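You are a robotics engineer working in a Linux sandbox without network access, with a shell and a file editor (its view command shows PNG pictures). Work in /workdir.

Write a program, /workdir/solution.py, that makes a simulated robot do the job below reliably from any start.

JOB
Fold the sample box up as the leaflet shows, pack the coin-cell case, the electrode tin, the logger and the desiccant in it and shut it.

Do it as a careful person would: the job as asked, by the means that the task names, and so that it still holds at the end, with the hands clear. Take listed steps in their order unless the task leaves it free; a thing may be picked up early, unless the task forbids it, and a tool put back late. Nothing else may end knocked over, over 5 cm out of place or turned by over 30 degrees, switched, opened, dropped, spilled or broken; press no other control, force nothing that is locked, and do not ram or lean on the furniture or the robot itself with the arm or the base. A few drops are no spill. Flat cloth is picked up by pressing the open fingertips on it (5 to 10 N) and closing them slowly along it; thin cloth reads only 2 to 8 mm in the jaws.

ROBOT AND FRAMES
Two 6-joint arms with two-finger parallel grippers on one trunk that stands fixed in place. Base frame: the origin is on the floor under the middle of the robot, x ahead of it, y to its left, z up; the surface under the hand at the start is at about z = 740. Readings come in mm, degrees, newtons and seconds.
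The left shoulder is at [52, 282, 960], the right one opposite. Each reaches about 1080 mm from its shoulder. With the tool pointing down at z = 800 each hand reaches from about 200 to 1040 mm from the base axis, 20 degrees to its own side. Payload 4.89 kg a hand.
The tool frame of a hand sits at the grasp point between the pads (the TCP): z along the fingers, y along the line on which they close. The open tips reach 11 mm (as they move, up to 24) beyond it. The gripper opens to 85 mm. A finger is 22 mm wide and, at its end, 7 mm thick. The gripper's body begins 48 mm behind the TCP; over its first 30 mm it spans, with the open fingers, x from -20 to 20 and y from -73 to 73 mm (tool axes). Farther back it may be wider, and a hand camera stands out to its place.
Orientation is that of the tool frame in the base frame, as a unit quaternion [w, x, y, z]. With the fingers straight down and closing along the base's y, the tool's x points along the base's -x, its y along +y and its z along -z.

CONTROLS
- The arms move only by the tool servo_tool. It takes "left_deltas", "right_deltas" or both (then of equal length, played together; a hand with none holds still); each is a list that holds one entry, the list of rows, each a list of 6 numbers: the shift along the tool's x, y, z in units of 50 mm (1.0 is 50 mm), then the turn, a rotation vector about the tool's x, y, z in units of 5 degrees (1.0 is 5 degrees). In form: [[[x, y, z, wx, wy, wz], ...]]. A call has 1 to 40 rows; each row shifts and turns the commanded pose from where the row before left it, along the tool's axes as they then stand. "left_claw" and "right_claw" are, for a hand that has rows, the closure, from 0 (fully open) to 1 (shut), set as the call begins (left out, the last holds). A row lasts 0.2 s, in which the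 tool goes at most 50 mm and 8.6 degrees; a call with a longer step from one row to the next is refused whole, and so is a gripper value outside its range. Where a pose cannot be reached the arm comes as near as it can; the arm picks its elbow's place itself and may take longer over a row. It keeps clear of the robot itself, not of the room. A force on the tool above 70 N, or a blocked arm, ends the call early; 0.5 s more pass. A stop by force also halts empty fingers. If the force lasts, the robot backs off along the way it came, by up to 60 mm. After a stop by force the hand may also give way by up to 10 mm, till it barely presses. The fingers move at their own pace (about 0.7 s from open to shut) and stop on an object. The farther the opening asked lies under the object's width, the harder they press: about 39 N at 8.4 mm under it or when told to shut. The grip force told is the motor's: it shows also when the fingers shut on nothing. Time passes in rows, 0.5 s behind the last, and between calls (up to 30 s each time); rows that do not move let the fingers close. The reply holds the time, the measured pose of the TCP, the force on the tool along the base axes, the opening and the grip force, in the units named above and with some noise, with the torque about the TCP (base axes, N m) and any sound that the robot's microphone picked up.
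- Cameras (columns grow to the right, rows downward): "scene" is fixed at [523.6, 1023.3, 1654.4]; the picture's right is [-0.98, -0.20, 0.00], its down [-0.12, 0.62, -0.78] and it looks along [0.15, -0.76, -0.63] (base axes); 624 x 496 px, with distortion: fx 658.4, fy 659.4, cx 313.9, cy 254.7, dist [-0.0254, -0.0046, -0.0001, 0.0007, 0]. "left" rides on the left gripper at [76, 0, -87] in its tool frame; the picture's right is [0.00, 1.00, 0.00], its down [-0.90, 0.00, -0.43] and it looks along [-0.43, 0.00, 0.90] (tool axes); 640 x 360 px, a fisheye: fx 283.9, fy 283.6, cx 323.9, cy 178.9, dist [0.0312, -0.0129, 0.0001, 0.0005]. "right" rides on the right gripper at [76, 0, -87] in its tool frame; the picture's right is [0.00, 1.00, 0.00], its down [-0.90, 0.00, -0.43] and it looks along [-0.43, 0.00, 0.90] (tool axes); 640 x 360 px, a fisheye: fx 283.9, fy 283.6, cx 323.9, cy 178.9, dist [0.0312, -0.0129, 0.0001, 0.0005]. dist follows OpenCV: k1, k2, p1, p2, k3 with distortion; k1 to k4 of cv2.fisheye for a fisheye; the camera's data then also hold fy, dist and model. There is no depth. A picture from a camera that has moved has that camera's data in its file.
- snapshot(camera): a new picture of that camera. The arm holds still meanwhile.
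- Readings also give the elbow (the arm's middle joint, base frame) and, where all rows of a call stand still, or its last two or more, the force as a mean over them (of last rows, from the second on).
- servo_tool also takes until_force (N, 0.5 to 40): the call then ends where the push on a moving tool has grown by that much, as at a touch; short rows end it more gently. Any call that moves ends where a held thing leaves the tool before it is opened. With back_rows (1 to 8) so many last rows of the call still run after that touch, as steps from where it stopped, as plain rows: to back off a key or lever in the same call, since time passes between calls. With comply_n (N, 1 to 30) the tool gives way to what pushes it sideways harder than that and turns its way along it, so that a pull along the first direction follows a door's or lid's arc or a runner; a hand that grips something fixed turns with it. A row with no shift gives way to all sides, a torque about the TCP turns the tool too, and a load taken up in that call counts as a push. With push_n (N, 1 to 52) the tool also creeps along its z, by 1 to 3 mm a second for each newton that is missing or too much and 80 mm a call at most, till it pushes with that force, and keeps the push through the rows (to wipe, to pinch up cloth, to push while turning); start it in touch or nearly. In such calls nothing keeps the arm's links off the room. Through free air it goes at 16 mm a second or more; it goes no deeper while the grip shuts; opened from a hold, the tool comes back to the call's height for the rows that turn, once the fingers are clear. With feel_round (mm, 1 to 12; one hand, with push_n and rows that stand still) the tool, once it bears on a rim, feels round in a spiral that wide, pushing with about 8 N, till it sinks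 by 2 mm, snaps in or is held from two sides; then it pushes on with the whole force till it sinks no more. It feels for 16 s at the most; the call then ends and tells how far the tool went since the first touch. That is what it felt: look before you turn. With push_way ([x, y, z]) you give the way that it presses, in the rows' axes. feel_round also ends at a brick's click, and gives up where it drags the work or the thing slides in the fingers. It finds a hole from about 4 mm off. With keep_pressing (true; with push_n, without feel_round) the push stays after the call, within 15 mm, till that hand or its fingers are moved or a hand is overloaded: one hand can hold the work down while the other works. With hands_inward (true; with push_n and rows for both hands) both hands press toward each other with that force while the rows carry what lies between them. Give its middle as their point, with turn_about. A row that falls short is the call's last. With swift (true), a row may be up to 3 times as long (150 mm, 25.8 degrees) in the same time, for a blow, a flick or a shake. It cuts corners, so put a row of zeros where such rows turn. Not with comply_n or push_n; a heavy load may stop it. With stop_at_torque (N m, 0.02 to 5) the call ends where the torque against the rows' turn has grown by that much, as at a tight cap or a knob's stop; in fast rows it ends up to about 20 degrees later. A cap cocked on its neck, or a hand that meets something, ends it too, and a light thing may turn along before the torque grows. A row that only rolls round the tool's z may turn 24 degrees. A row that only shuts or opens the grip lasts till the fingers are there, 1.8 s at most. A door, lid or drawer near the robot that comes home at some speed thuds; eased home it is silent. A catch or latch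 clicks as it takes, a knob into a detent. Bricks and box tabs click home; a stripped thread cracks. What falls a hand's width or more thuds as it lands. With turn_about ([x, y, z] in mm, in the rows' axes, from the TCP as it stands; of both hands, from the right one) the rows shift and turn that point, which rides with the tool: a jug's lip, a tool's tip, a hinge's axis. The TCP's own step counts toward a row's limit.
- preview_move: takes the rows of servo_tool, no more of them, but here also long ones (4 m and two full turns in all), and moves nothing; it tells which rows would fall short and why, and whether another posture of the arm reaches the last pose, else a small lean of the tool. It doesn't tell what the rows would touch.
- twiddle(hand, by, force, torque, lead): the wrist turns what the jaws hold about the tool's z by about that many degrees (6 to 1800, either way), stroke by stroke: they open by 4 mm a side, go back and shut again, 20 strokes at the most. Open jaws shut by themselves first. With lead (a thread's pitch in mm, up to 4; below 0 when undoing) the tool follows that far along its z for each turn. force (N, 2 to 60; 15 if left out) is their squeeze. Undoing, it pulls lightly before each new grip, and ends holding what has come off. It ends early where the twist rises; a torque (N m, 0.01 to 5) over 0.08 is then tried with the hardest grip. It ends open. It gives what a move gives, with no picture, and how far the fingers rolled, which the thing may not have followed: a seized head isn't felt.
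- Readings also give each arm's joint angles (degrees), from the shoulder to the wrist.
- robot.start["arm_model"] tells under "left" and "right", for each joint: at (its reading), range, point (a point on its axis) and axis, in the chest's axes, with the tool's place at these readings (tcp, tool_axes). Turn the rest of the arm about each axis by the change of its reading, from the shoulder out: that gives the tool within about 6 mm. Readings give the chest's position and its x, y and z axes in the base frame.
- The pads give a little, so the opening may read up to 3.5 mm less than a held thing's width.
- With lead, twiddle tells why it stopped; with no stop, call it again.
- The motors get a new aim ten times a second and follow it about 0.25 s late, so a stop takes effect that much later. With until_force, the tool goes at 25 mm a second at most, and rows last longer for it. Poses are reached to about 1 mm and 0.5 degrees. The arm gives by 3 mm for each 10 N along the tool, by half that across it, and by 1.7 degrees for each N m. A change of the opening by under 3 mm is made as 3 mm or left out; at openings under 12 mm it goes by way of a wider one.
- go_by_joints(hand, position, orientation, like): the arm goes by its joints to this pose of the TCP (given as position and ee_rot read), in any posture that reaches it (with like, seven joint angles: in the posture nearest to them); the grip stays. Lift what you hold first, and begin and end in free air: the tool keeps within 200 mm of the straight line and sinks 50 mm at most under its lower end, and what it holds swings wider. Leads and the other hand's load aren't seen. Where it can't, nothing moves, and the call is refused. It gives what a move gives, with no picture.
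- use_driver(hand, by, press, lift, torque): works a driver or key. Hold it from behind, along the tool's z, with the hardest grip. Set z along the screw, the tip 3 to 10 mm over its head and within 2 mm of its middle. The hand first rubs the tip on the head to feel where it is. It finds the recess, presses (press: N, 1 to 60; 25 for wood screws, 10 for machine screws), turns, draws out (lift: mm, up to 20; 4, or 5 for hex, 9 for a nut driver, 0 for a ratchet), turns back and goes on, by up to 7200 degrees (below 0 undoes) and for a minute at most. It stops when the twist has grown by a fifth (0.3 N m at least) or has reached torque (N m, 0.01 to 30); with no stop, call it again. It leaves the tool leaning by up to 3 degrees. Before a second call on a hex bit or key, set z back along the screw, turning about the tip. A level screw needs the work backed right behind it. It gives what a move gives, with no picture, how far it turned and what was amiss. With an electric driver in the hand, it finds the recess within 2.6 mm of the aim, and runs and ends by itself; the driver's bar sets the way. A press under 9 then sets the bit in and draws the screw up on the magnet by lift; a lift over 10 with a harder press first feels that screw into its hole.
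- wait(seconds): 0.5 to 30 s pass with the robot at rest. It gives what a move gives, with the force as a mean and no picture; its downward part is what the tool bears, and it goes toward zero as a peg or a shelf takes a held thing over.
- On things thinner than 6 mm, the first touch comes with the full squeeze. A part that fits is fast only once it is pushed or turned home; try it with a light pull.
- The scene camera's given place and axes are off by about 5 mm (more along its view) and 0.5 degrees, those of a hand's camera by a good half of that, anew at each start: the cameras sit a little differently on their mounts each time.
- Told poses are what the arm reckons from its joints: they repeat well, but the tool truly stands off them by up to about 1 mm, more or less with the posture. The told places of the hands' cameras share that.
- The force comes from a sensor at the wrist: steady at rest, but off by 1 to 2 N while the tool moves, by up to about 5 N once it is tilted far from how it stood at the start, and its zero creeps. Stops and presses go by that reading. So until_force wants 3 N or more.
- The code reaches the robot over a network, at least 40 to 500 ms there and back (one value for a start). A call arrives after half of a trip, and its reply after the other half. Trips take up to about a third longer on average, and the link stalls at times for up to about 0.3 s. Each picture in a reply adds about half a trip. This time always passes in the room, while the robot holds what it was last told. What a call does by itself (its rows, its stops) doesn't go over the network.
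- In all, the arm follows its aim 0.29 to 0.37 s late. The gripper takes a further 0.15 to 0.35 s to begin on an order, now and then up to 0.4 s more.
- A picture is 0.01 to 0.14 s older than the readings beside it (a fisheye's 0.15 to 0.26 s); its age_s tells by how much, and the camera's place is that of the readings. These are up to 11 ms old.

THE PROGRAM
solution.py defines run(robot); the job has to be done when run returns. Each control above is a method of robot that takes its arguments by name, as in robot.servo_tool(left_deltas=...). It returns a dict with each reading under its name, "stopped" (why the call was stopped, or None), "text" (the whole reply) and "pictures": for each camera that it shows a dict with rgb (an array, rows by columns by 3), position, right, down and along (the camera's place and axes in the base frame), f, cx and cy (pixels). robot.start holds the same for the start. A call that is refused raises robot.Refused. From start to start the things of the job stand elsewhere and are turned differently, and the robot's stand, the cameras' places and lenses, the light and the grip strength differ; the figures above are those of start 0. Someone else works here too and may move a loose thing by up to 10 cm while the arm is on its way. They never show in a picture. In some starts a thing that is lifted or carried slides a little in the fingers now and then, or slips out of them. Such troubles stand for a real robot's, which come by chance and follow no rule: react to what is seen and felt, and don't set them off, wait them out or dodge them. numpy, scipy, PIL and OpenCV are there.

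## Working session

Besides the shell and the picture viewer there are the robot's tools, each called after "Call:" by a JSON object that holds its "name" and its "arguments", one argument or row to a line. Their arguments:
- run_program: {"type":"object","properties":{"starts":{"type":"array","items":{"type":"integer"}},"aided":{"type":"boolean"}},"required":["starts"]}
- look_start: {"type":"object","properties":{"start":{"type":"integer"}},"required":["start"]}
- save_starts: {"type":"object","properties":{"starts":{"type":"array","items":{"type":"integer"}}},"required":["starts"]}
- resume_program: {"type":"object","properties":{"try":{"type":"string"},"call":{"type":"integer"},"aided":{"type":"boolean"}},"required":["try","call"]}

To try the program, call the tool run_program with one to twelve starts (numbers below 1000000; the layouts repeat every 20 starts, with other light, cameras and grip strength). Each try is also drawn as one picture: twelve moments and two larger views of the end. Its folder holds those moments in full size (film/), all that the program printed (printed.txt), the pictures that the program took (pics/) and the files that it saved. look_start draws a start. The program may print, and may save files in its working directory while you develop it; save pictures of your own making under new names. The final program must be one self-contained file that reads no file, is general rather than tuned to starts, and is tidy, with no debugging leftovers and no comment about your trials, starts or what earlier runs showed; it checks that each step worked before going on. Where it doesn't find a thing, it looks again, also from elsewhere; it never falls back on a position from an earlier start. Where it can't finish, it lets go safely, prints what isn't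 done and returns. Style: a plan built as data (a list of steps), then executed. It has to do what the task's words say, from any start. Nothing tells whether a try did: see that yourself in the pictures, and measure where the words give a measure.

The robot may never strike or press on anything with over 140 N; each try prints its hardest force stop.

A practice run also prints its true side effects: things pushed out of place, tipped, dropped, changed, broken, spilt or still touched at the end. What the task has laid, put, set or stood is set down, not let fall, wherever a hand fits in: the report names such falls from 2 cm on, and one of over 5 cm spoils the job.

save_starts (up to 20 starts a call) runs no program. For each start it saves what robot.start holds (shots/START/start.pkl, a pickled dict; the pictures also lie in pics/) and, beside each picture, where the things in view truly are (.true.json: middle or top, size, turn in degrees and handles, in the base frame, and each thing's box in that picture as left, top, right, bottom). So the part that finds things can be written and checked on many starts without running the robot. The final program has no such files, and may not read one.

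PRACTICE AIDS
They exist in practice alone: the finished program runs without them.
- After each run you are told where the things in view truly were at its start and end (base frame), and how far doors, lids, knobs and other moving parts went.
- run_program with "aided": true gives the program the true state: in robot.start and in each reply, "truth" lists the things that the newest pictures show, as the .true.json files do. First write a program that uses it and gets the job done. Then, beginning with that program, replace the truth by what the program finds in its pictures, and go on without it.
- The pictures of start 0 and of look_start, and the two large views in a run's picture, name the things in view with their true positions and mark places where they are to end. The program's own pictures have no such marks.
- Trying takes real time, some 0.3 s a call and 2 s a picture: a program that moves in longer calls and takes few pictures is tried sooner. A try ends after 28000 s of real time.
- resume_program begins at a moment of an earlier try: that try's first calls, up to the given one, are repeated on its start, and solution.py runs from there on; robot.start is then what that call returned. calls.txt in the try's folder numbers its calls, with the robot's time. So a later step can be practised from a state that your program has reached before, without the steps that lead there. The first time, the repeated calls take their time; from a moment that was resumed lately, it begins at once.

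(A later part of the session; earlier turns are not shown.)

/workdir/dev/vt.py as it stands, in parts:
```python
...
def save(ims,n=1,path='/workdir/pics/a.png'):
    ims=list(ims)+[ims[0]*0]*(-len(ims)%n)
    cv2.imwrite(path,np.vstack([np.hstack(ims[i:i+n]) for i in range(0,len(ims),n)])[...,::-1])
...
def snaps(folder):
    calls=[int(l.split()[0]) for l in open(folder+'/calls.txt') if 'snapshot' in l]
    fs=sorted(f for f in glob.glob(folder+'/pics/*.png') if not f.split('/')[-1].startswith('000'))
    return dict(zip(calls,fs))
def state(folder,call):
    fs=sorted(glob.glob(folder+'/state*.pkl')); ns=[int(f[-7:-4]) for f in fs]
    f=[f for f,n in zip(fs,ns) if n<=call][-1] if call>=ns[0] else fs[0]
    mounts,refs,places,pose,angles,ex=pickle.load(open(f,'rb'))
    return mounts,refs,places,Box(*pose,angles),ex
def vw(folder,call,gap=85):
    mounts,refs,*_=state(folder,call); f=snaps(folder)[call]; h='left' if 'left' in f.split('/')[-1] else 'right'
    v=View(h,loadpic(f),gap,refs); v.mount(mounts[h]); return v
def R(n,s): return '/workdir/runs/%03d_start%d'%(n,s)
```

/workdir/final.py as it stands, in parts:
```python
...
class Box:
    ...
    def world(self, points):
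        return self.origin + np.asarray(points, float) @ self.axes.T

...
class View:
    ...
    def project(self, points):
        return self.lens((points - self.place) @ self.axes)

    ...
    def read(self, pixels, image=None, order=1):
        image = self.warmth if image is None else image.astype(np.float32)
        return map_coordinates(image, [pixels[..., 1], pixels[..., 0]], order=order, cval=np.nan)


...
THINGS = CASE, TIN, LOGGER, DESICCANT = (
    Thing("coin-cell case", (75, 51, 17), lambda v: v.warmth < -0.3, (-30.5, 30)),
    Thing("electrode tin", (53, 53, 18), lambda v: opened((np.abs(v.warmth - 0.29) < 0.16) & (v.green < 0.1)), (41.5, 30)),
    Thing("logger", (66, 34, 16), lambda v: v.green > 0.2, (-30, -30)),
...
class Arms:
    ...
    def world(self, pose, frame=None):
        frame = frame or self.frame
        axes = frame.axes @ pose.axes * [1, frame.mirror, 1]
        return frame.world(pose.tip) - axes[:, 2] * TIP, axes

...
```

```bash
cd /workdir; for r in 80 81 82 84 86 90 94 97; do echo == $r; grep -E "SAB|TROUBLE|STEP (pack|shut)" runs/041_start$r/log.txt | cut -c1-70 | sed 's/Trouble//; s/STEP //; s/  TROUBLE/T/; s/coin-cell //; s/electrode //; s/the //g' | tr '\n' ';'; echo; done; grep -h "left the tool" runs/03[68]*/log.txt | grep TROUBLE | cut -c1-70
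```

```text
== 80
pack case 245;SAB drop case [46.5 52.8] wall at 120 k 80;T 252 ('stopped in row 6 (right hand): held thing l;pack case 257;pack tin 281;SAB drop tin [58.3 38.7] wall at 48 k 19;T 289 ('test drop');pack tin 294;pack logger 310;SAB drop logger [-36.  -63.2] wall at 55 k 34;T 318 ('test drop');pack logger 323;T 328 ('fingers met something beside logger');pack desiccant 333;SAB drop desiccant [ 44.6 -46.4] wall at 59 k 18;T 341 ('test drop');pack desiccant 346;T 390 ("desiccant doesn't show from close by");pack desiccant 395;T 411 ('fingers met something beside desiccant';shut lid 416;shut lid 443;T 472 ('box is not in sight');T 481 ('box is not in sight');
== 81
pack case 213;SAB drop case [  44.3 -103.4] wall at 131 k 153;T 221 ('test drop');pack case 226;T 266 ('case is not in sight');pack case 271;T 311 ('case is not in sight');pack case 316;T 356 ('case is not in sight');
== 82
pack case 214;SAB drop case [ 23.3 -68.7] wall at 130 k 112;T 222 ('test drop');pack case 227;T 267 ('case is not in sight');pack case 272;T 312 ('case is not in sight');pack case 317;T 357 ('case is not in sight');
== 84
pack case 213;SAB drop case [  12.7 -108.8] wall at 120 k 145;T 221 ('test drop');pack case 226;pack tin 242;SAB drop tin [ 10.6 -81.9] wall at 119 k 116;T 250 ('test drop');pack tin 255;T 295 ('tin is not in sight');pack tin 300;T 340 ('tin is not in sight');pack tin 345;T 385 ('tin is not in sight');
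== 86
pack case 251;SAB drop case [33.6 49. ] wall at 120 k 67;T 259 ('test drop');pack case 264;T 269 ('fingers met something beside ;pack case 274;pack case 282;
== 90
pack case 213;SAB drop case [-13.6  -2.3] wall at 129 k 36;T 221 ('test drop');pack case 226;pack tin 242;SAB drop tin [ 21.3 -21. ] wall at 123 k 55;T 250 ('test drop');pack tin 255;pack logger 271;SAB drop logger [78.5 41. ] wall at 137 k 130;T 279 ('test drop');pack logger 284;T 336 ("logger doesn't show from close by");pack logger 341;T 385 ("logger doesn't show from close by");pack logger 390;T 434 ("logger doesn't show from close by");
== 94
pack case 213;SAB drop case [-24.8   7.2] wall at 118 k 23;T 221 ('test drop');pack case 226;pack tin 242;SAB drop tin [ 93.9 -64.3] wall at 88 k 108;T 250 ('test drop');pack tin 255;T 262 ('stopped in row 10 (right hand): held thing ;pack tin 267;pack logger 283;SAB drop logger [-32.6 -27.4] wall at 78 k 4;T 291 ('test drop');pack logger 296;T 301 ('fingers met something beside logger');pack desiccant 306;SAB drop desiccant [77.  12.9] wall at 69 k 58;T 314 ('test drop');pack desiccant 319;T 324 ('fingers met something beside desiccant';pack desiccant 329;T 345 ('fingers met something beside desiccant';pack desiccant 350;T 394 ("desiccant doesn't show from close by");
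== 97
pack case 257;SAB drop case [-53.7 -96.8] wall at 116 k 129;T 265 ('test drop');pack case 270;T 310 ('case is not in sight');pack case 315;T 355 ('case is not in sight');pack case 360;T 400 ('case is not in sight');
  TROUBLE 268 Trouble('stopped in row 7 (right hand): the held thing l
  TROUBLE 240 Trouble('stopped in row 12 (right hand): the held thing 
```

```bash
cd /workdir/dev; cat > s2.py <<'E'
exec(open('vt.py').read())
ims=[]
for s,c,th in ((81,226,CASE),(82,227,CASE),(84,255,TIN),(97,270,CASE),(90,284,LOGGER),(80,346,DESICCANT),(94,319,DESICCANT),(86,264,CASE)):
    f=R(41,s); cs=[k for k in sorted(snaps(f)) if k<=c][-2:]
    for k in cs:
        v=vw(f,k); b=state(f,c)[3]; p=v.project(b.world([(0,-20,20)]))[0].astype(int)
        im=cv2.copyMakeBorder(v.picture['rgb'],200,200,200,200,0)[p[1]+200-80:p[1]+200+80,p[0]+200-80:p[0]+200+80]
        im=cv2.resize(im,None,fx=2,fy=2,interpolation=cv2.INTER_CUBIC); cv2.putText(im,'%d %d'%(s,k),(5,20),0,.6,(255,255,0),2); ims.append(im)
save(ims,4)
E
python3 s2.py
```

```text
(no output)
```

View /workdir/pics/a.png

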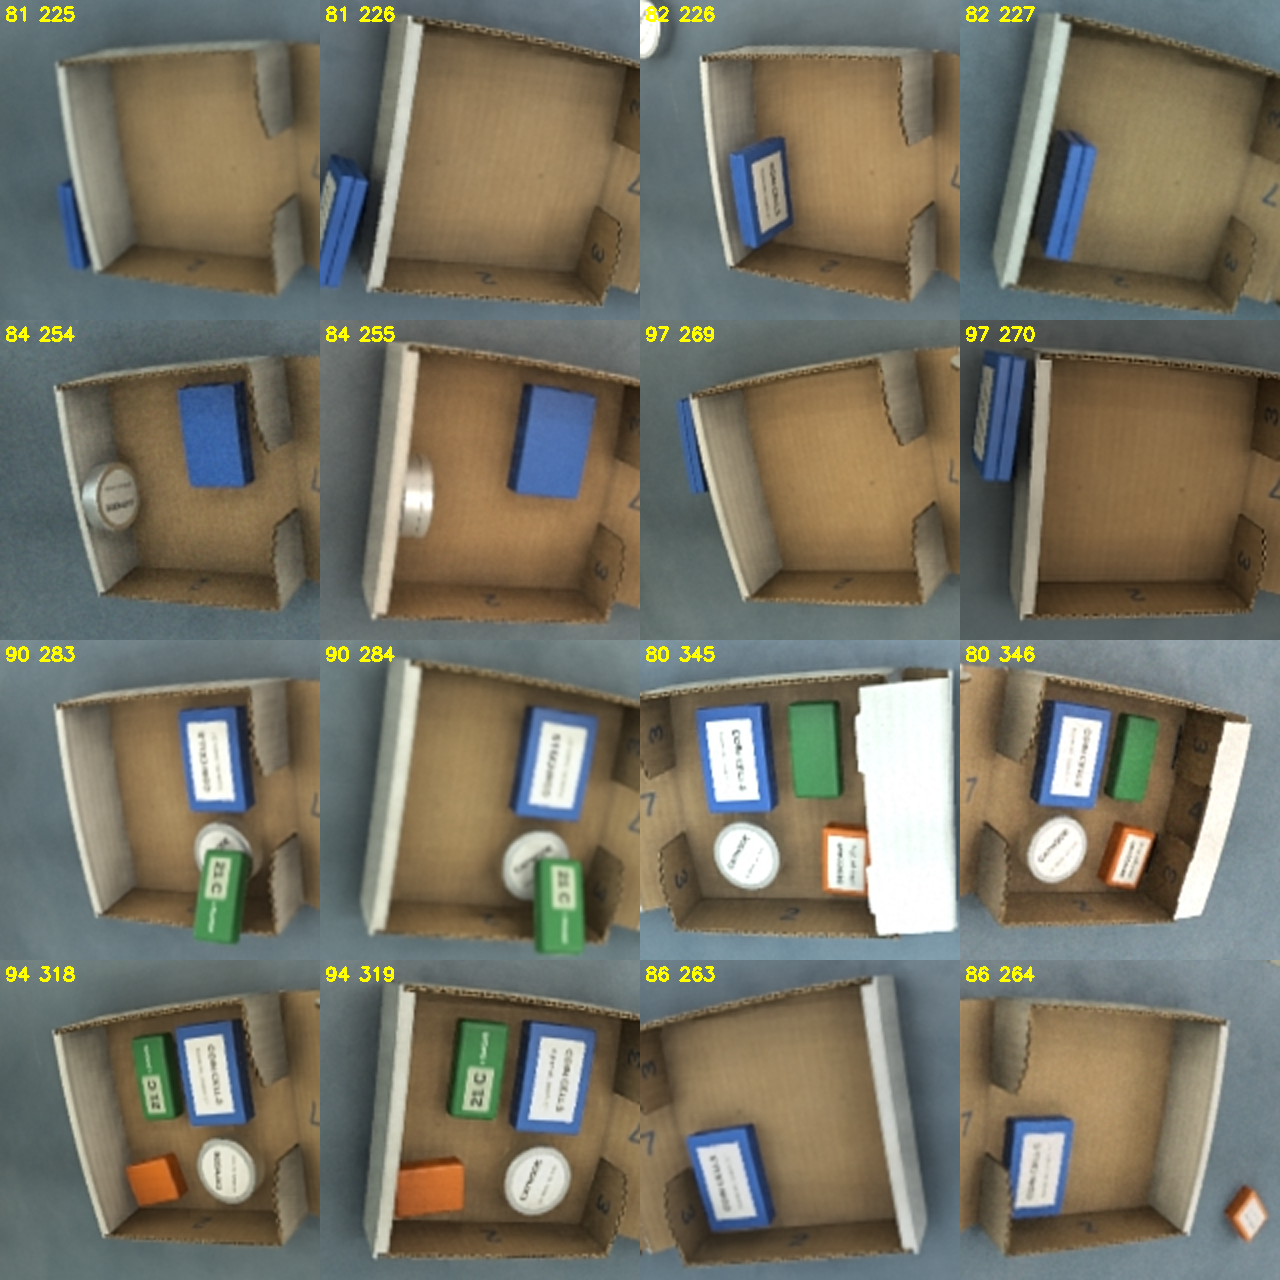

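```bash
cd /workdir; grep -n "STEP pack the logger 310" -A26 runs/041_start80/log.txt | python3 -c "
import sys,re
for l in sys.stdin:
    l=l.rstrip(); a=re.findall(r'(?:FW|IW|WT)=\d+',l); print(re.sub(r' box\[.*','',l)[:120],*a)"; cat src/b_vision.py | sed -n '/^THINGS/,/^)/p'
```

```text
218:STEP pack the logger 310
219-   m311 park_other:679 |r [-86.  461.2 230. ] e[-0.7 -0.3  0. ] F[ 0.1 -0.4  0.7] g85 IW=63 WT=52 FW=51
220-   m312 hover:806 |l [ -82.6 -324.7  100.4] e[-0.3  0.   0.4] F[0.  0.2 0.1] g85 WT=52 IW=63 FW=51
221-SAB drop logger [-36.  -63.2] wall at 55 k 34
222-   m314 pick_up:828 |l [ -84.6 -327.5   65.7] e[-0.6  0.7 -0.3] F[ 0.   0.4 -0.2] g48 WT=52 FW=51 IW=63
223-   m315 pick_up:829 |l [ -83.8 -327.6    3.7] e[ 0.2  0.5 -0.3] F[-0.2  0.3  0.1] g48 WT=52 FW=51 IW=63
224-   m316 pick_up:831 |l [ -83.8 -327.6    3.8] e[ 0.2  0.6 -0.2] F[0.1 0.1 0.1] g34 WT=52 FW=51 IW=63
225-   m317 carry:844 |l [-35.2 -62.9  78.7] e[ 0.8  0.4 -1.3] F[ 0.5  0.1 -0.4] g34 IW=63 WT=52 FW=51
226-   m318 set_down:1442 |l [-35.2 -63.1  79.2] e[ 0.8  0.2 -0.8] F[-0.1  0.1 -0.1] g85 IW=63 WT=54 FW=51
227-  TROUBLE 318 Trouble('test drop')
228-  look 323 t572 [694.5  39.7 178.9] q0.62  | true IW=63 WT=54 FW=51
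229-STEP pack the logger 323
230-   m324 park_other:679 |r [-85.4 461.4 230. ] e[0.2 0.  0. ] F[-0.4  0.3  0.6] g85 IW=63 WT=54 FW=51
231-   m325 hover:806 |l [-32.7 -30.8  98.9] e[ 1.  -0.  -1.1] F[ 0.1 -0.   0. ] g85 IW=63 WT=54 FW=51
232-   m327 pick_up:828 |l [-33.5 -30.6  65.7] e[ 0.  -0.9 -0.3] F[0.  0.  0.2] g48 IW=63 WT=54 FW=51
233-   ! 328 stopped in row 13 (left hand): the force on the tool changed by as much as was asked; the commanded pose no
234-   m328 pick_up:829 |l [-32.8 -29.4  15. ] e[0. 0. 0.] F[-0.1  1.1  0.4] g48 IW=68 FW=51 WT=53
235-  TROUBLE 328 Trouble('the fingers met something beside the logger')
236-  look 333 t590 [694.4  40.3 178.9] q0.63  | true IW=63 WT=53 FW=50
237-STEP pack the desiccant 333
238-   m334 park_other:679 |r [-85.6 461.9 229.9] e[-0.2 -0.1 -0.1] F[-0.2 -0.2  0.7] g85 IW=63 WT=53 FW=50
239-   m335 hover:806 |l [ 226.3 -280.    99.3] e[ 0.3 -0.3 -0.7] F[0.  0.3 0. ] g85 WT=53 IW=63 FW=50
240-SAB drop desiccant [ 44.6 -46.4] wall at 59 k 18
241-   m337 pick_up:828 |l [ 223.3 -278.1   66.1] e[-0.5 -0.1  0.1] F[0.1 0.1 0.1] g50 WT=53 IW=63 FW=50
242-   m338 pick_up:829 |l [ 223.9 -278.     3.7] e[ 0.1 -0.  -0.3] F[0.  0.1 0.3] g50 WT=53 FW=50 IW=63
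243-   m339 pick_up:831 |l [ 224.  -278.1    3.9] e[ 0.2 -0.1 -0.1] F[0.  0.  0.1] g36 WT=53 FW=50 IW=63
244-   m340 carry:844 |l [ 44.  -46.9  79. ] e[-0.6 -0.4 -1. ] F[ 0.5 -0.6 -0.3] g36 IW=63 WT=53 FW=50
THINGS = CASE, TIN, LOGGER, DESICCANT = (
    Thing("coin-cell case", (75, 51, 17), lambda v: v.warmth < -0.3, (-30.5, 30)),
    Thing("electrode tin", (53, 53, 18), lambda v: opened((np.abs(v.warmth - 0.29) < 0.16) & (v.green < 0.1)), (41.5, 30)),
    Thing("logger", (66, 34, 16), lambda v: v.green > 0.2, (-30, -30)),
    Thing("desiccant", (50, 36, 17), lambda v: (v.warmth > 0.3) & (v.green < 0.1 * v.warmth - 0.075), (38, -30)),
)
```

```bash
cd /workdir; ls; ls runs | tail -30; wc -l src/*; ls dev
```

```text
dev
final.py
pics
runs
shots
solution.py
src
start0
038_start45
038_start46
038_start47
039_start48
039_start49
039_start54
039_start55
039_start57
039_start58
039_start59
039_start65
039_start66
040_start50
040_start51
040_start52
040_start53
040_start56
040_start60
040_start61
040_start63
040_start67
040_start79
041_start80
041_start81
041_start82
041_start84
041_start86
041_start90
041_start94
041_start97
  127 src/a_base.py
  359 src/b_vision.py
  146 src/c_arms.py
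  368 src/d_job.py
  261 src/e_folds.py
   81 src/f_plan.py
 1342 total
L.py
aid.py
benches.pkl
benches.py
build.sh
cam.py
ed.py
fuzz.pkl
fuzz.py
geo.py
items.json
lib0.py
lib1.py
log.txt
mock.py
mockjob.py
poses.py
pr.sh
runmock.py
s1.py
s2.py
sab.py
steps.py
steps2.py
steps3.py
summ.py
t1.py
t10.py
t11.py
t12.py
t13.py
t14.py
t15.py
t2.py
t3.py
t4.py
t5.py
t6.py
t7.py
t8.py
t9.py
trueposes.json
v1.py
v2.py
v3.py
v4.py
v5.py
v6.py
v7.py
v8.py
v9.py
vt.py
w1.py
w2.py
w3.py
```

```bash
cd /workdir; cat src/a_*; cat src/b_*
```

```text
"""Folds the sample box as its leaflet shows, packs the four things and shuts the lid.

All work is laid out in the box's frame: the origin lies on the bench under the middle of the base, Y points to the
lid, X away from the robot and Z up. The hand at the lid's end is the back hand, the other one the front hand.
Lengths are in mm, angles in degrees, forces in N.
"""
from collections import namedtuple

import cv2
import numpy as np
from scipy.ndimage import distance_transform_edt, label, map_coordinates
from scipy.optimize import least_squares
from scipy.spatial import ConvexHull
from scipy.spatial.transform import Rotation

BENCH_Z = 740.0
CARD = 2.8
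TIP = 23.8
EX, EY, EZ = np.eye(3)
HANDS = ("left", "right")


class Trouble(Exception):
    """A step did not go as it should."""


def sin(a):
    return np.sin(np.radians(a))


def cos(a):
    return np.cos(np.radians(a))


def vec(*v):
    return np.array(v, float)


def turn(axis, angle):
    return Rotation.from_rotvec(np.radians(angle) * np.asarray(axis, float)).as_matrix()


def turn_between(a, b):
    return np.degrees(Rotation.from_matrix(a.T @ b).as_rotvec())


def wrap(angle, period=360):
    return (angle + period / 2) % period - period / 2


def tips_drawn_back(gap):
    """How much less far the open fingertips reach than the shut ones."""
    return TIP - np.interp(gap, (15, 30, 42, 55, 70, 85), (TIP, 23.2, 22, 20, 16.3, 11))


# ---------------------------------------------------------------- the box

Panel = namedtuple("Panel", "parent pivot axis outline")


def rectangle(x0, x1, y0, y1):
    return [(x0, y0), (x1, y0), (x1, y1), (x0, y1)]


def cutting_pattern():
    """The panels of the blank, each with its crease and its outline as it lies flat."""
    panels = {
        "base": Panel(None, (0, 0), EX, rectangle(-84, 84, -89, 89)),
        "front wall": Panel("base", (0, -89), -EX, rectangle(-84, 84, -140, -89)),
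        "wall top": Panel("front wall", (0, -140), -EX, rectangle(-81, 81, -146.7, -140)),
        "inner wall": Panel("wall top", (0, -146.7), -EX, [(-81, -146.7), (81, -146.7), (78.3, -196), (-78.3, -196)]),
        "back wall": Panel("base", (0, 89), EX, rectangle(-84, 84, 89, 140.3)),
        "lid": Panel("back wall", (0, 140.3), EX, rectangle(-79.6, 79.6, 140.3, 308.2)),
        "flap": Panel("lid", (0, 308.2), EX, [(-74, 308.2), (74, 308.2), (63, 351), (-63, 351)]),
    }
    ear = [(86, 85.8), (133, 85.8), (133, 125), (122.3, 146), (86, 146)]
    wing = [(79.6, 145), (90, 149.5), (101, 159), (112, 174.5), (122, 193.5), (122, 284.7), (79.6, 302)]
    for side, s in SIDES.items():
        panels[f"{side} side"] = Panel("base", (84 * s, 0), -EY * s, rectangle(84 * s, 135 * s, -85.8, 85.8))
        panels[f"{side} wing"] = Panel("lid", (79.6 * s, 0), -EY * s, [(x * s, y) for x, y in wing])
        panels[f"{side} tab"] = Panel("inner wall", (0, -196), -EX, rectangle(28 * s, 64 * s, -199, -196))
        for end, e in ENDS.items():
            outline = [(x * s, y * e) for x, y in ear]
            panels[f"{side} {end} ear"] = Panel(f"{side} side", (0, 85.8 * e), EX * e, outline)
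    return panels


SIDES = {"far": 1, "near": -1}
ENDS = {"back": 1, "front": -1}
PANELS = cutting_pattern()


class Box:
    """Where the box stands on the bench and how far each crease is folded."""

    def __init__(self, x, y, yaw, angles=None, mirror=None):
        self.pose = vec(x, y, yaw)
        self.angles = dict(angles or dict.fromkeys(PANELS, 0.0))
        self.mirror = mirror or (1 if cos(yaw) > 0 else -1)
        self.origin = vec(x, y, BENCH_Z)
        self.axes = turn(EZ, yaw) * [self.mirror, 1, 1]

    def changed(self, pose=None, angles=()):
        return Box(*(self.pose if pose is None else pose), {**self.angles, **dict(angles)}, self.mirror)

    def world(self, points):
        return self.origin + np.asarray(points, float) @ self.axes.T

    def local(self, points):
        return (np.asarray(points, float) - self.origin) @ self.axes

    def frames(self):
        """For each panel, the axes and the shift that take it from the flat pattern into the base frame."""
        frames = {None: (self.axes, self.origin + EZ * CARD / 2)}
        for name, panel in PANELS.items():
            axes, shift = frames[panel.parent]
            fold, pivot = turn(panel.axis, self.angles[name]), vec(*panel.pivot, 0)
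            frames[name] = (axes @ fold, shift + axes @ (pivot - fold @ pivot))
        return frames

    def corners(self):
        """The corners of all panels as they stand, in the box's frame."""
        frames = self.frames()
        return self.local([frames[n][0] @ (*c, 0) + frames[n][1] for n, panel in PANELS.items() for c in panel.outline])


BENCH_FRAME = Box(0, 0, 0)


# ---------------------------------------------------------------- seeing

# Warmth is log(red / blue) above the bench's: it tells the surfaces apart whatever the shading.
BENCH, WHITE, BROWN = 0.0, 0.25, 0.7


def opened(mask):
    return cv2.morphologyEx(mask.astype(np.uint8), cv2.MORPH_OPEN, np.ones((3, 3))) > 0


def grown(mask):
    return cv2.dilate(mask.astype(np.uint8), np.ones((3, 3)), borderValue=1) > 0


class View:
    """A hand camera's picture, as colour measures that are NaN where the bench is hidden by something dark."""

    def __init__(self, hand, picture, gap, references):
        self.hand, self.picture = hand, picture
        self.mount(np.zeros(6))
        red, green, blue = np.log(cv2.GaussianBlur(picture["rgb"].astype(np.float32), (0, 0), 0.6) + 4).T
        measures = np.stack([red - blue, green - (red + blue) / 2, (red + green + blue) / 3]).transpose(0, 2, 1)
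        clear = ~self.fingers(gap)
        if hand not in references:
            references[hand] = self.bench_colour(measures[:, clear & (measures[2] > 3.9)])
        measures -= references[hand][:, None, None]
        glaring = picture["rgb"].max(2) > 240
        measures[0, glaring] = np.maximum(measures[0, glaring], WHITE)
        dark = (measures[2] < -0.85) & (np.abs(measures[0] - WHITE) < 0.4) & (measures[1] < 0.2)
        self.covered = grown(~clear | opened(measures[2] < -2))
        measures[:, ~clear | grown(opened(dark))] = np.nan
        self.warmth, self.green, self.light = measures

    @staticmethod
    def bench_colour(pixels):
        """The bench is the coolest colour that covers a good part of the picture."""
        counts, edges = np.histogram(pixels[0], 60, (-0.9, 0.6))
        counts = np.convolve(counts, np.ones(3), "same")
        first = np.argmax(counts > 0.35 * counts.max())
        peak = edges[first + counts[first:first + 5].argmax()]
        return np.median(pixels[:, np.abs(pixels[0] - peak) < 0.07], axis=1)

    def mount(self, error):
        """Corrects the camera's told place by a shift and a turn in its own axes."""
        told = np.array([self.picture[k] for k in ("right", "down", "along")], float).T
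        told = Rotation.from_matrix(told).as_matrix()
        self.place = self.picture["position"] + told @ error[:3]
        self.axes = told @ Rotation.from_rotvec(np.radians(error[3:])).as_matrix()

    def fingers(self, gap):
        """The pixels covered by this hand's own fingers."""
        mask = np.zeros(self.picture["rgb"].shape[:2], np.uint8)
        tip = TIP - tips_drawn_back(gap)
        right, down, along = EY, vec(-0.903, 0, -0.43), vec(-0.43, 0, 0.903)
        for s in (1, -1):
            levels = [(tip + 1, 12, gap / 2 - 1, gap / 2 + 9), (tip - 36, 13, gap / 2 - 1, gap / 2 + 20),
                      (tip - 43, 20, gap / 2 - 1, gap / 2 + 28), (-62, 20, 5, 68)]
            for pair in zip(levels, levels[1:]):
                corners = np.array([(x, s * y, z) for z, half, *ys in pair for y in ys for x in (-half, half)])
                seen = (corners - (76, 0, -87)) @ np.array([right, down, along]).T
                cv2.fillConvexPoly(mask, cv2.convexHull(self.lens(seen).astype(np.int32)), 1)
        return mask > 0

    def spread(self, angle):
        return angle * np.polyval([*self.picture["dist"][::-1], 1], angle ** 2)

    def lens(self, seen):
        p = self.picture
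        radius = np.hypot(seen[..., 0], seen[..., 1]) + 1e-9
        scale = self.spread(np.minimum(np.arctan2(radius, seen[..., 2]), 1.5)) / radius
        return seen[..., :2] * scale[..., None] * (p["f"], p["fy"]) + (p["cx"], p["cy"])

    def project(self, points):
        return self.lens((points - self.place) @ self.axes)

    def rays(self, pixels):
        p = self.picture
        flat = (pixels - vec(p["cx"], p["cy"])) / (p["f"], p["fy"])
        radius = np.linalg.norm(flat, axis=-1, keepdims=True) + 1e-9
        angles = np.linspace(0, 1.5, 600)
        angle = np.interp(radius, self.spread(angles), angles)
        return np.concatenate([flat / radius * np.sin(angle), np.cos(angle)], -1) @ self.axes.T

    def on_plane(self, pixels, height):
        rays = self.rays(pixels)
        return (self.place + rays * (BENCH_Z + height - self.place[2]) / rays[..., 2:])[..., :2]

    def read(self, pixels, image=None, order=1):
        image = self.warmth if image is None else image.astype(np.float32)
        return map_coordinates(image, [pixels[..., 1], pixels[..., 0]], order=order, cval=np.nan)


class Slab:
    """A panel as a solid: its bounding planes with their colours, and marks along the rims of both faces."""

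    def __init__(self, name):
        corners = np.array([(*c, 0) for c in PANELS[name].outline], float)
        creases = [p for n, p in PANELS.items() if p.parent and name in (n, p.parent)]
        planes, marks = [(*EZ, CARD / 2, BROWN), (*-EZ, CARD / 2, WHITE)], []
        for a, b in zip(corners, np.roll(corners, -1, 0)):
            length = np.linalg.norm(b - a)
            way = (b - a) / length
            out = np.cross(way, EZ) * np.sign(np.cross(way, EZ) @ (a - corners.mean(0)))
            creased = any(np.abs(np.cross([a, b] - vec(*p.pivot, 0), p.axis)).max() < 0.1 for p in creases)
            planes.append((*out, out @ a, WHITE if creased else BROWN))
            marks += [(*(a + way * u + EZ * z), *way) for u in np.arange(3, length - 2, 5) for z in (CARD / 2, -CARD / 2)]
        planes, marks = np.array(planes), np.array(marks)
        self.normals, self.offsets, self.colours = planes[:, :3], planes[:, 3], planes[:, 4]
        self.marks, self.ways = marks[:, :3], marks[:, 3:]
        self.middle = corners.mean(0)
        self.radius = np.linalg.norm(corners - self.middle, axis=1).max() + CARD


SLABS = {name: Slab(name) for name in PANELS}


def render(view, box, rays):
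    """The warmth and the distance that the box's model shows along these rays."""
    colour, depth = np.full(len(rays), BENCH), np.full(len(rays), np.inf)
    frames = box.frames()
    for name, slab in SLABS.items():
        axes, shift = frames[name]
        eye = (view.place - shift) @ axes
        sight = axes @ (slab.middle - eye)
        near = np.nonzero(sight @ sight - (rays @ sight) ** 2 < slab.radius ** 2)[0]
        slope = rays[near] @ (axes @ slab.normals.T) + 1e-12
        reach = (slab.offsets - slab.normals @ eye) / slope
        entry = np.where(slope < 0, reach, 0)
        hit = (entry.max(1) < np.where(slope > 0, reach, np.inf).min(1)) & (entry.max(1) < depth[near])
        depth[near[hit]], colour[near[hit]] = entry[hit].max(1), slab.colours[entry[hit].argmax(1)]
    return colour, depth


class Edges:
    """The model's colour edges that a view shows, each matched with the nearest such edge in the picture."""

    def __init__(self, view, box, reach):
        frames = box.frames()
        self.view = view
        self.owner = np.concatenate([np.full(len(s.marks), i) for i, s in enumerate(SLABS.values())])
        self.marks = np.concatenate([s.marks for s in SLABS.values()])
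        points = self.points(frames)
        pixels = view.project(points)
        along = view.project(points + np.concatenate([s.ways @ frames[n][0].T for n, s in SLABS.items()])) - pixels
        across = along[:, ::-1] * (1, -1) / (np.linalg.norm(along, axis=1, keepdims=True) + 1e-9)
        probes = pixels[:, None] + across[:, None] * vec(-2.5, -0.2, 0.2, 2.5)[:, None]
        colour, depth = (a.reshape(-1, 4) for a in render(view, box, view.rays(probes).reshape(-1, 3)))
        keep = (colour[:, 0] == colour[:, 1]) & (colour[:, 1] != colour[:, 2]) & (colour[:, 2] == colour[:, 3])
        keep &= np.abs(depth[:, 1:3].min(1) - np.linalg.norm(points - view.place, axis=1)) < 3
        keep &= np.isfinite(view.read(probes)).all(1)
        pixels, across, before, after = pixels[keep], across[keep], colour[keep, :1], colour[keep, 3:]

        steps = np.arange(-reach - 3, reach + 4)
        rise = (view.read(pixels[:, None] + across[:, None] * steps[:, None]) - before) / (after - before)
        windows = np.lib.stride_tricks.sliding_window_view(np.nan_to_num(rise, nan=9), 7, axis=1)
        misfit = np.abs(windows - (0, 0, 0.15, 0.5, 0.85, 1, 1)).mean(2)
        best = (misfit + 0.01 * np.abs(steps[3:-3])).argmin(1)
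        window = windows[np.arange(len(best)), best]
        low, high = window[:, :2].mean(1), window[:, 5:].mean(1)
        found = (misfit[np.arange(len(best)), best] < 0.35) & (high - low > 0.4)
        offset = steps[3:-3][best] + 1.5 - (window[:, 2:5].sum(1) - 3 * low) / np.maximum(high - low, 0.4)

        self.expected = int(keep.sum())
        self.owner, self.marks, self.across = self.owner[keep][found], self.marks[keep][found], across[found]
        self.targets = (pixels + across * offset[:, None])[found]

    def points(self, frames):
        axes, shifts = (np.array([frames[name][i] for name in SLABS])[self.owner] for i in (0, 1))
        return np.einsum("nij,nj->ni", axes, self.marks) + shifts

    def errors(self, frames):
        return ((self.view.project(self.points(frames)) - self.targets) * self.across).sum(1)


def fit_box(views, box, creases=(), mounts=None, reaches=(10, 5, 3)):
    """Fits the box's place, these creases and, if given, the cameras' mounts to the edges in the views.

    Gives the box and the share of its edges that were found where they belong.
    """
    start = np.r_[box.pose, [box.angles[c] for c in creases], np.zeros(12 if mounts else 0)]
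    slack = np.r_[30, 30, 10, [15] * len(creases), [1.5, 1.5, 1.5, 0.15, 0.15, 0.15] * (2 if mounts else 0)]

    def model(values):
        if mounts:
            mounts.update(zip(HANDS, values[-12:].reshape(2, 6)))
            for view in views:
                view.mount(mounts[view.hand])
        return box.changed(values[:3], zip(creases, values[3:]))

    def errors(values, soft):
        frames = model(values).frames()
        raw = np.concatenate([e.errors(frames) for e in edges])
        return np.r_[np.sign(raw) * soft * np.sqrt(np.log1p((raw / soft) ** 2)), (values - start) / slack]

    values = start
    for reach in reaches:
        edges = [Edges(view, model(values), reach) for view in views]
        values = least_squares(errors, values, args=(reach / 5,), x_scale=slack, max_nfev=12, ftol=1e-4).x
    frames = model(values).frames()
    close = sum((np.abs(e.errors(frames)) < 1.5).sum() for e in edges)
    return model(values), close / max(40, sum(e.expected for e in edges))


def pixel_grid(view, stride):
    rows, columns = np.nonzero(np.isfinite(view.warmth[::stride, ::stride]))
    return np.c_[columns, rows] * stride, view.warmth[rows * stride, columns * stride]


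def mismatch(seen, drawn):
    return np.minimum(np.abs(seen - drawn), 0.25)


def best_match(views, boxes):
    """Of several states of the box, the one whose colours match the views best."""
    costs = np.zeros(len(boxes))
    for view in views:
        pixels, seen = pixel_grid(view, 3)
        rays = view.rays(pixels)
        costs += [mismatch(seen, render(view, box, rays)[0]).sum() for box in boxes]
    return boxes[int(costs.argmin())]


def search_box(views, box, span, turns):
    """Tries the box at all places within the span and at these turns, for the best match of its colours."""
    samples = []
    for view in views:
        rays = view.rays(pixel_grid(view, 6)[0])
        colour, depth = render(view, box, rays)
        hit = np.nonzero(np.isfinite(depth))[0]
        hit = hit[::len(hit) // 250 + 1]
        samples.append((box.local(view.place + rays[hit] * depth[hit, None]), colour[hit]))
    for step, angles in ((span / 10, turns), (span / 40, np.arange(-4, 4.1, 1))):
        offsets = np.arange(-10, 11) * step
        shifts = np.array([(x, y, 0) for x in offsets for y in offsets])
        gains = np.zeros((len(angles), len(shifts)))
        for i, angle in enumerate(angles):
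            for view, (points, colour) in zip(views, samples):
                placed = box.changed(box.pose + EZ * angle).world(points) + shifts[:, None]
                seen = view.read(view.project(placed), order=0)
                gains[i] += np.nansum(0.17 - mismatch(seen, colour), axis=1)
        i, j = np.unravel_index(gains.argmax(), gains.shape)
        box = box.changed(box.pose + shifts[j] + EZ * angles[i])
    return box


def follow_box(views, box, creases=()):
    """Fits the box where it was, and looks for it round about if it doesn't fit well there."""
    fitted, share = fit_box(views, box, creases)
    if share < 0.8:
        moved, its_share = fit_box(views, search_box(views, box, 120, np.arange(-40, 41, 8)), creases)
        if its_share > share + 0.1:
            return moved, its_share
    return fitted, share


def read_creases(views, box, expected):
    """Measures the creases that were meant to go to the expected angles."""
    pose = follow_box(views, box.changed(angles=expected))[0].pose
    stages = [{c: box.angles[c] + k * (a - box.angles[c]) for c, a in expected.items()} for k in (1, 0.75, 0.5, 0.25, 0)]
    box = best_match(views, [box.changed(pose, stage) for stage in stages])
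    creases = [crease for crease in expected if crease != "wall top"]  # That strip is too narrow to measure.
    for crease in creases:
        angles = [box.angles[crease], *range(-50 if "ear" in crease else 0, 121, 10)]
        box = best_match(views, [box.changed(angles={crease: a}) for a in angles])
    return follow_box(views, box, creases)


def read_lid(view, box):
    """Measures a lid that is nearly shut by how far its edge stands above the front wall."""
    guesses = [box] + [box.changed(angles={"lid": slope - box.angles["back wall"]}) for slope in (177, 174, 170, 165)]
    return max((fit_box([view], guess, ["lid"], reaches=(5, 3)) for guess in guesses), key=lambda fit: fit[1])[0]


class Thing:
    """One of the things to be packed, with its size, the test for its colour and its place in the box."""

    def __init__(self, name, size, coloured, slot):
        self.name, self.size, self.coloured, self.slot = name, vec(*size), coloured, vec(*slot)
        self.round = size[0] == size[1]
        rim = np.array([(cos(a), sin(a)) for a in range(0, 360, 15)])
        outline = rim if self.round else rim / np.abs(rim).max(1)[:, None]
        self.solid = np.array([(x / 2, y / 2, z) for x, y in outline for z in (0, 1)]) * size
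        self.radius = np.linalg.norm(self.solid[:, :2], axis=1).max()
        # Only the top shows its colour where the walls are shaded or, like the tin's, mirror the bench.
        self.looks = [self.solid[1::2]] + [self.solid] * (not self.round)

    def points(self, pose, shape=None):
        return (self.solid if shape is None else shape) @ turn(EZ, pose[2]).T + (pose[0], pose[1], BENCH_Z)

    def sightings(self, view):
        """The poses (x, y, yaw) at which a blob has this thing's colour and outline, each with its likely error."""
        mask = cv2.morphologyEx(self.coloured(view).astype(np.uint8), cv2.MORPH_CLOSE, np.ones((3, 3)))
        ways = np.array([(cos(a), sin(a)) for a in range(0, 360, 15)]).T
        for contour in cv2.findContours(mask, cv2.RETR_LIST, cv2.CHAIN_APPROX_NONE)[0]:
            pixels = contour[:, 0]
            if len(pixels) < 40 or cv2.contourArea(contour, True) > 0 or view.covered[pixels[:, 1], pixels[:, 0]].mean() > 0.05:
                continue
            middle, extent, _ = cv2.minAreaRect(view.on_plane(pixels, self.size[2] * 0.75).astype(np.float32))
            within_reach = 250 < middle[0] < 1100 and abs(middle[1]) < 700
            if not (within_reach and 0.8 < max(extent) / self.size[0] < 1.6 and 0.8 < min(extent) / self.size[1] < 1.9):
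                continue
            reach = (pixels @ ways).max(0) + 0.5
            fits = [least_squares(lambda pose: (view.project(self.points(pose, shape)) @ ways).max(0) - reach,
                                  (*middle, yaw), diff_step=1e-4, max_nfev=20)
                    for shape in self.looks for yaw in (30, 90, 150)]
            fit = min(fits, key=lambda f: f.cost)
            sight = vec(*fit.x[:2], BENCH_Z) - view.place
            grain = sight @ sight / -sight[2] / view.picture["f"]
            if fit.fun.std() < 0.5 + 1 / grain and abs(fit.fun.mean()) < 1 + 1.5 / grain:
                yield fit.x, grain * (1 + fit.fun.std())


THINGS = CASE, TIN, LOGGER, DESICCANT = (
    Thing("coin-cell case", (75, 51, 17), lambda v: v.warmth < -0.3, (-30.5, 30)),
    Thing("electrode tin", (53, 53, 18), lambda v: opened((np.abs(v.warmth - 0.29) < 0.16) & (v.green < 0.1)), (41.5, 30)),
    Thing("logger", (66, 34, 16), lambda v: v.green > 0.2, (-30, -30)),
    Thing("desiccant", (50, 36, 17), lambda v: (v.warmth > 0.3) & (v.green < 0.1 * v.warmth - 0.075), (38, -30)),
)


class Area:
    """A convex area round these points of a box's frame."""

    def __init__(self, points):
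        self.sides = ConvexHull(np.asarray(points, float)[:, :2]).equations

    def distance(self, box, points):
        """How far points of the base frame lie outside it."""
        return (box.local(points)[..., :2] @ self.sides[:, :2].T + self.sides[:, 2]).max(-1)


class Bench:
    """How far each point lies from the bench's rim and from all that stands on it, but for the job's own things."""

    CELL = 4
    GRID = np.stack(np.mgrid[200:1200:CELL, -800:800:CELL, BENCH_Z:BENCH_Z + 1], -1)[:, :, 0]

    def __init__(self, views, box, places):
        seen = votes = 0
        for view in views:
            pixels = view.project(self.GRID)
            warmth, green, light = (view.read(pixels, image) for image in (view.warmth, view.green, view.light))
            seen = seen + np.isfinite(warmth)
            votes = votes + ((np.abs(warmth) < 0.12) & (np.abs(green) < 0.08) & (light > -0.6))
        bare = opened(votes > 0.35 * seen)
        ours = Area(box.corners()).distance(box, self.GRID) < 8
        for thing, place in places.items():
            ours |= np.linalg.norm(self.GRID[..., :2] - place[:2], axis=-1) < thing.radius + 36
        parts = label(bare | ours)[0]
        bare &= parts == np.bincount(parts[bare]).argmax()
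        free = (bare | ours) & (Area(self.GRID[bare]).distance(BENCH_FRAME, self.GRID) <= 0.1)
        free = ~opened(~free)
        self.map = self.CELL * (distance_transform_edt(free) - distance_transform_edt(~free))

    def room(self, points):
        cells = (np.asarray(points)[..., :2] - self.GRID[0, 0, :2]) / self.CELL
        return map_coordinates(self.map, np.moveaxis(cells, -1, 0), order=1, cval=-100)
```

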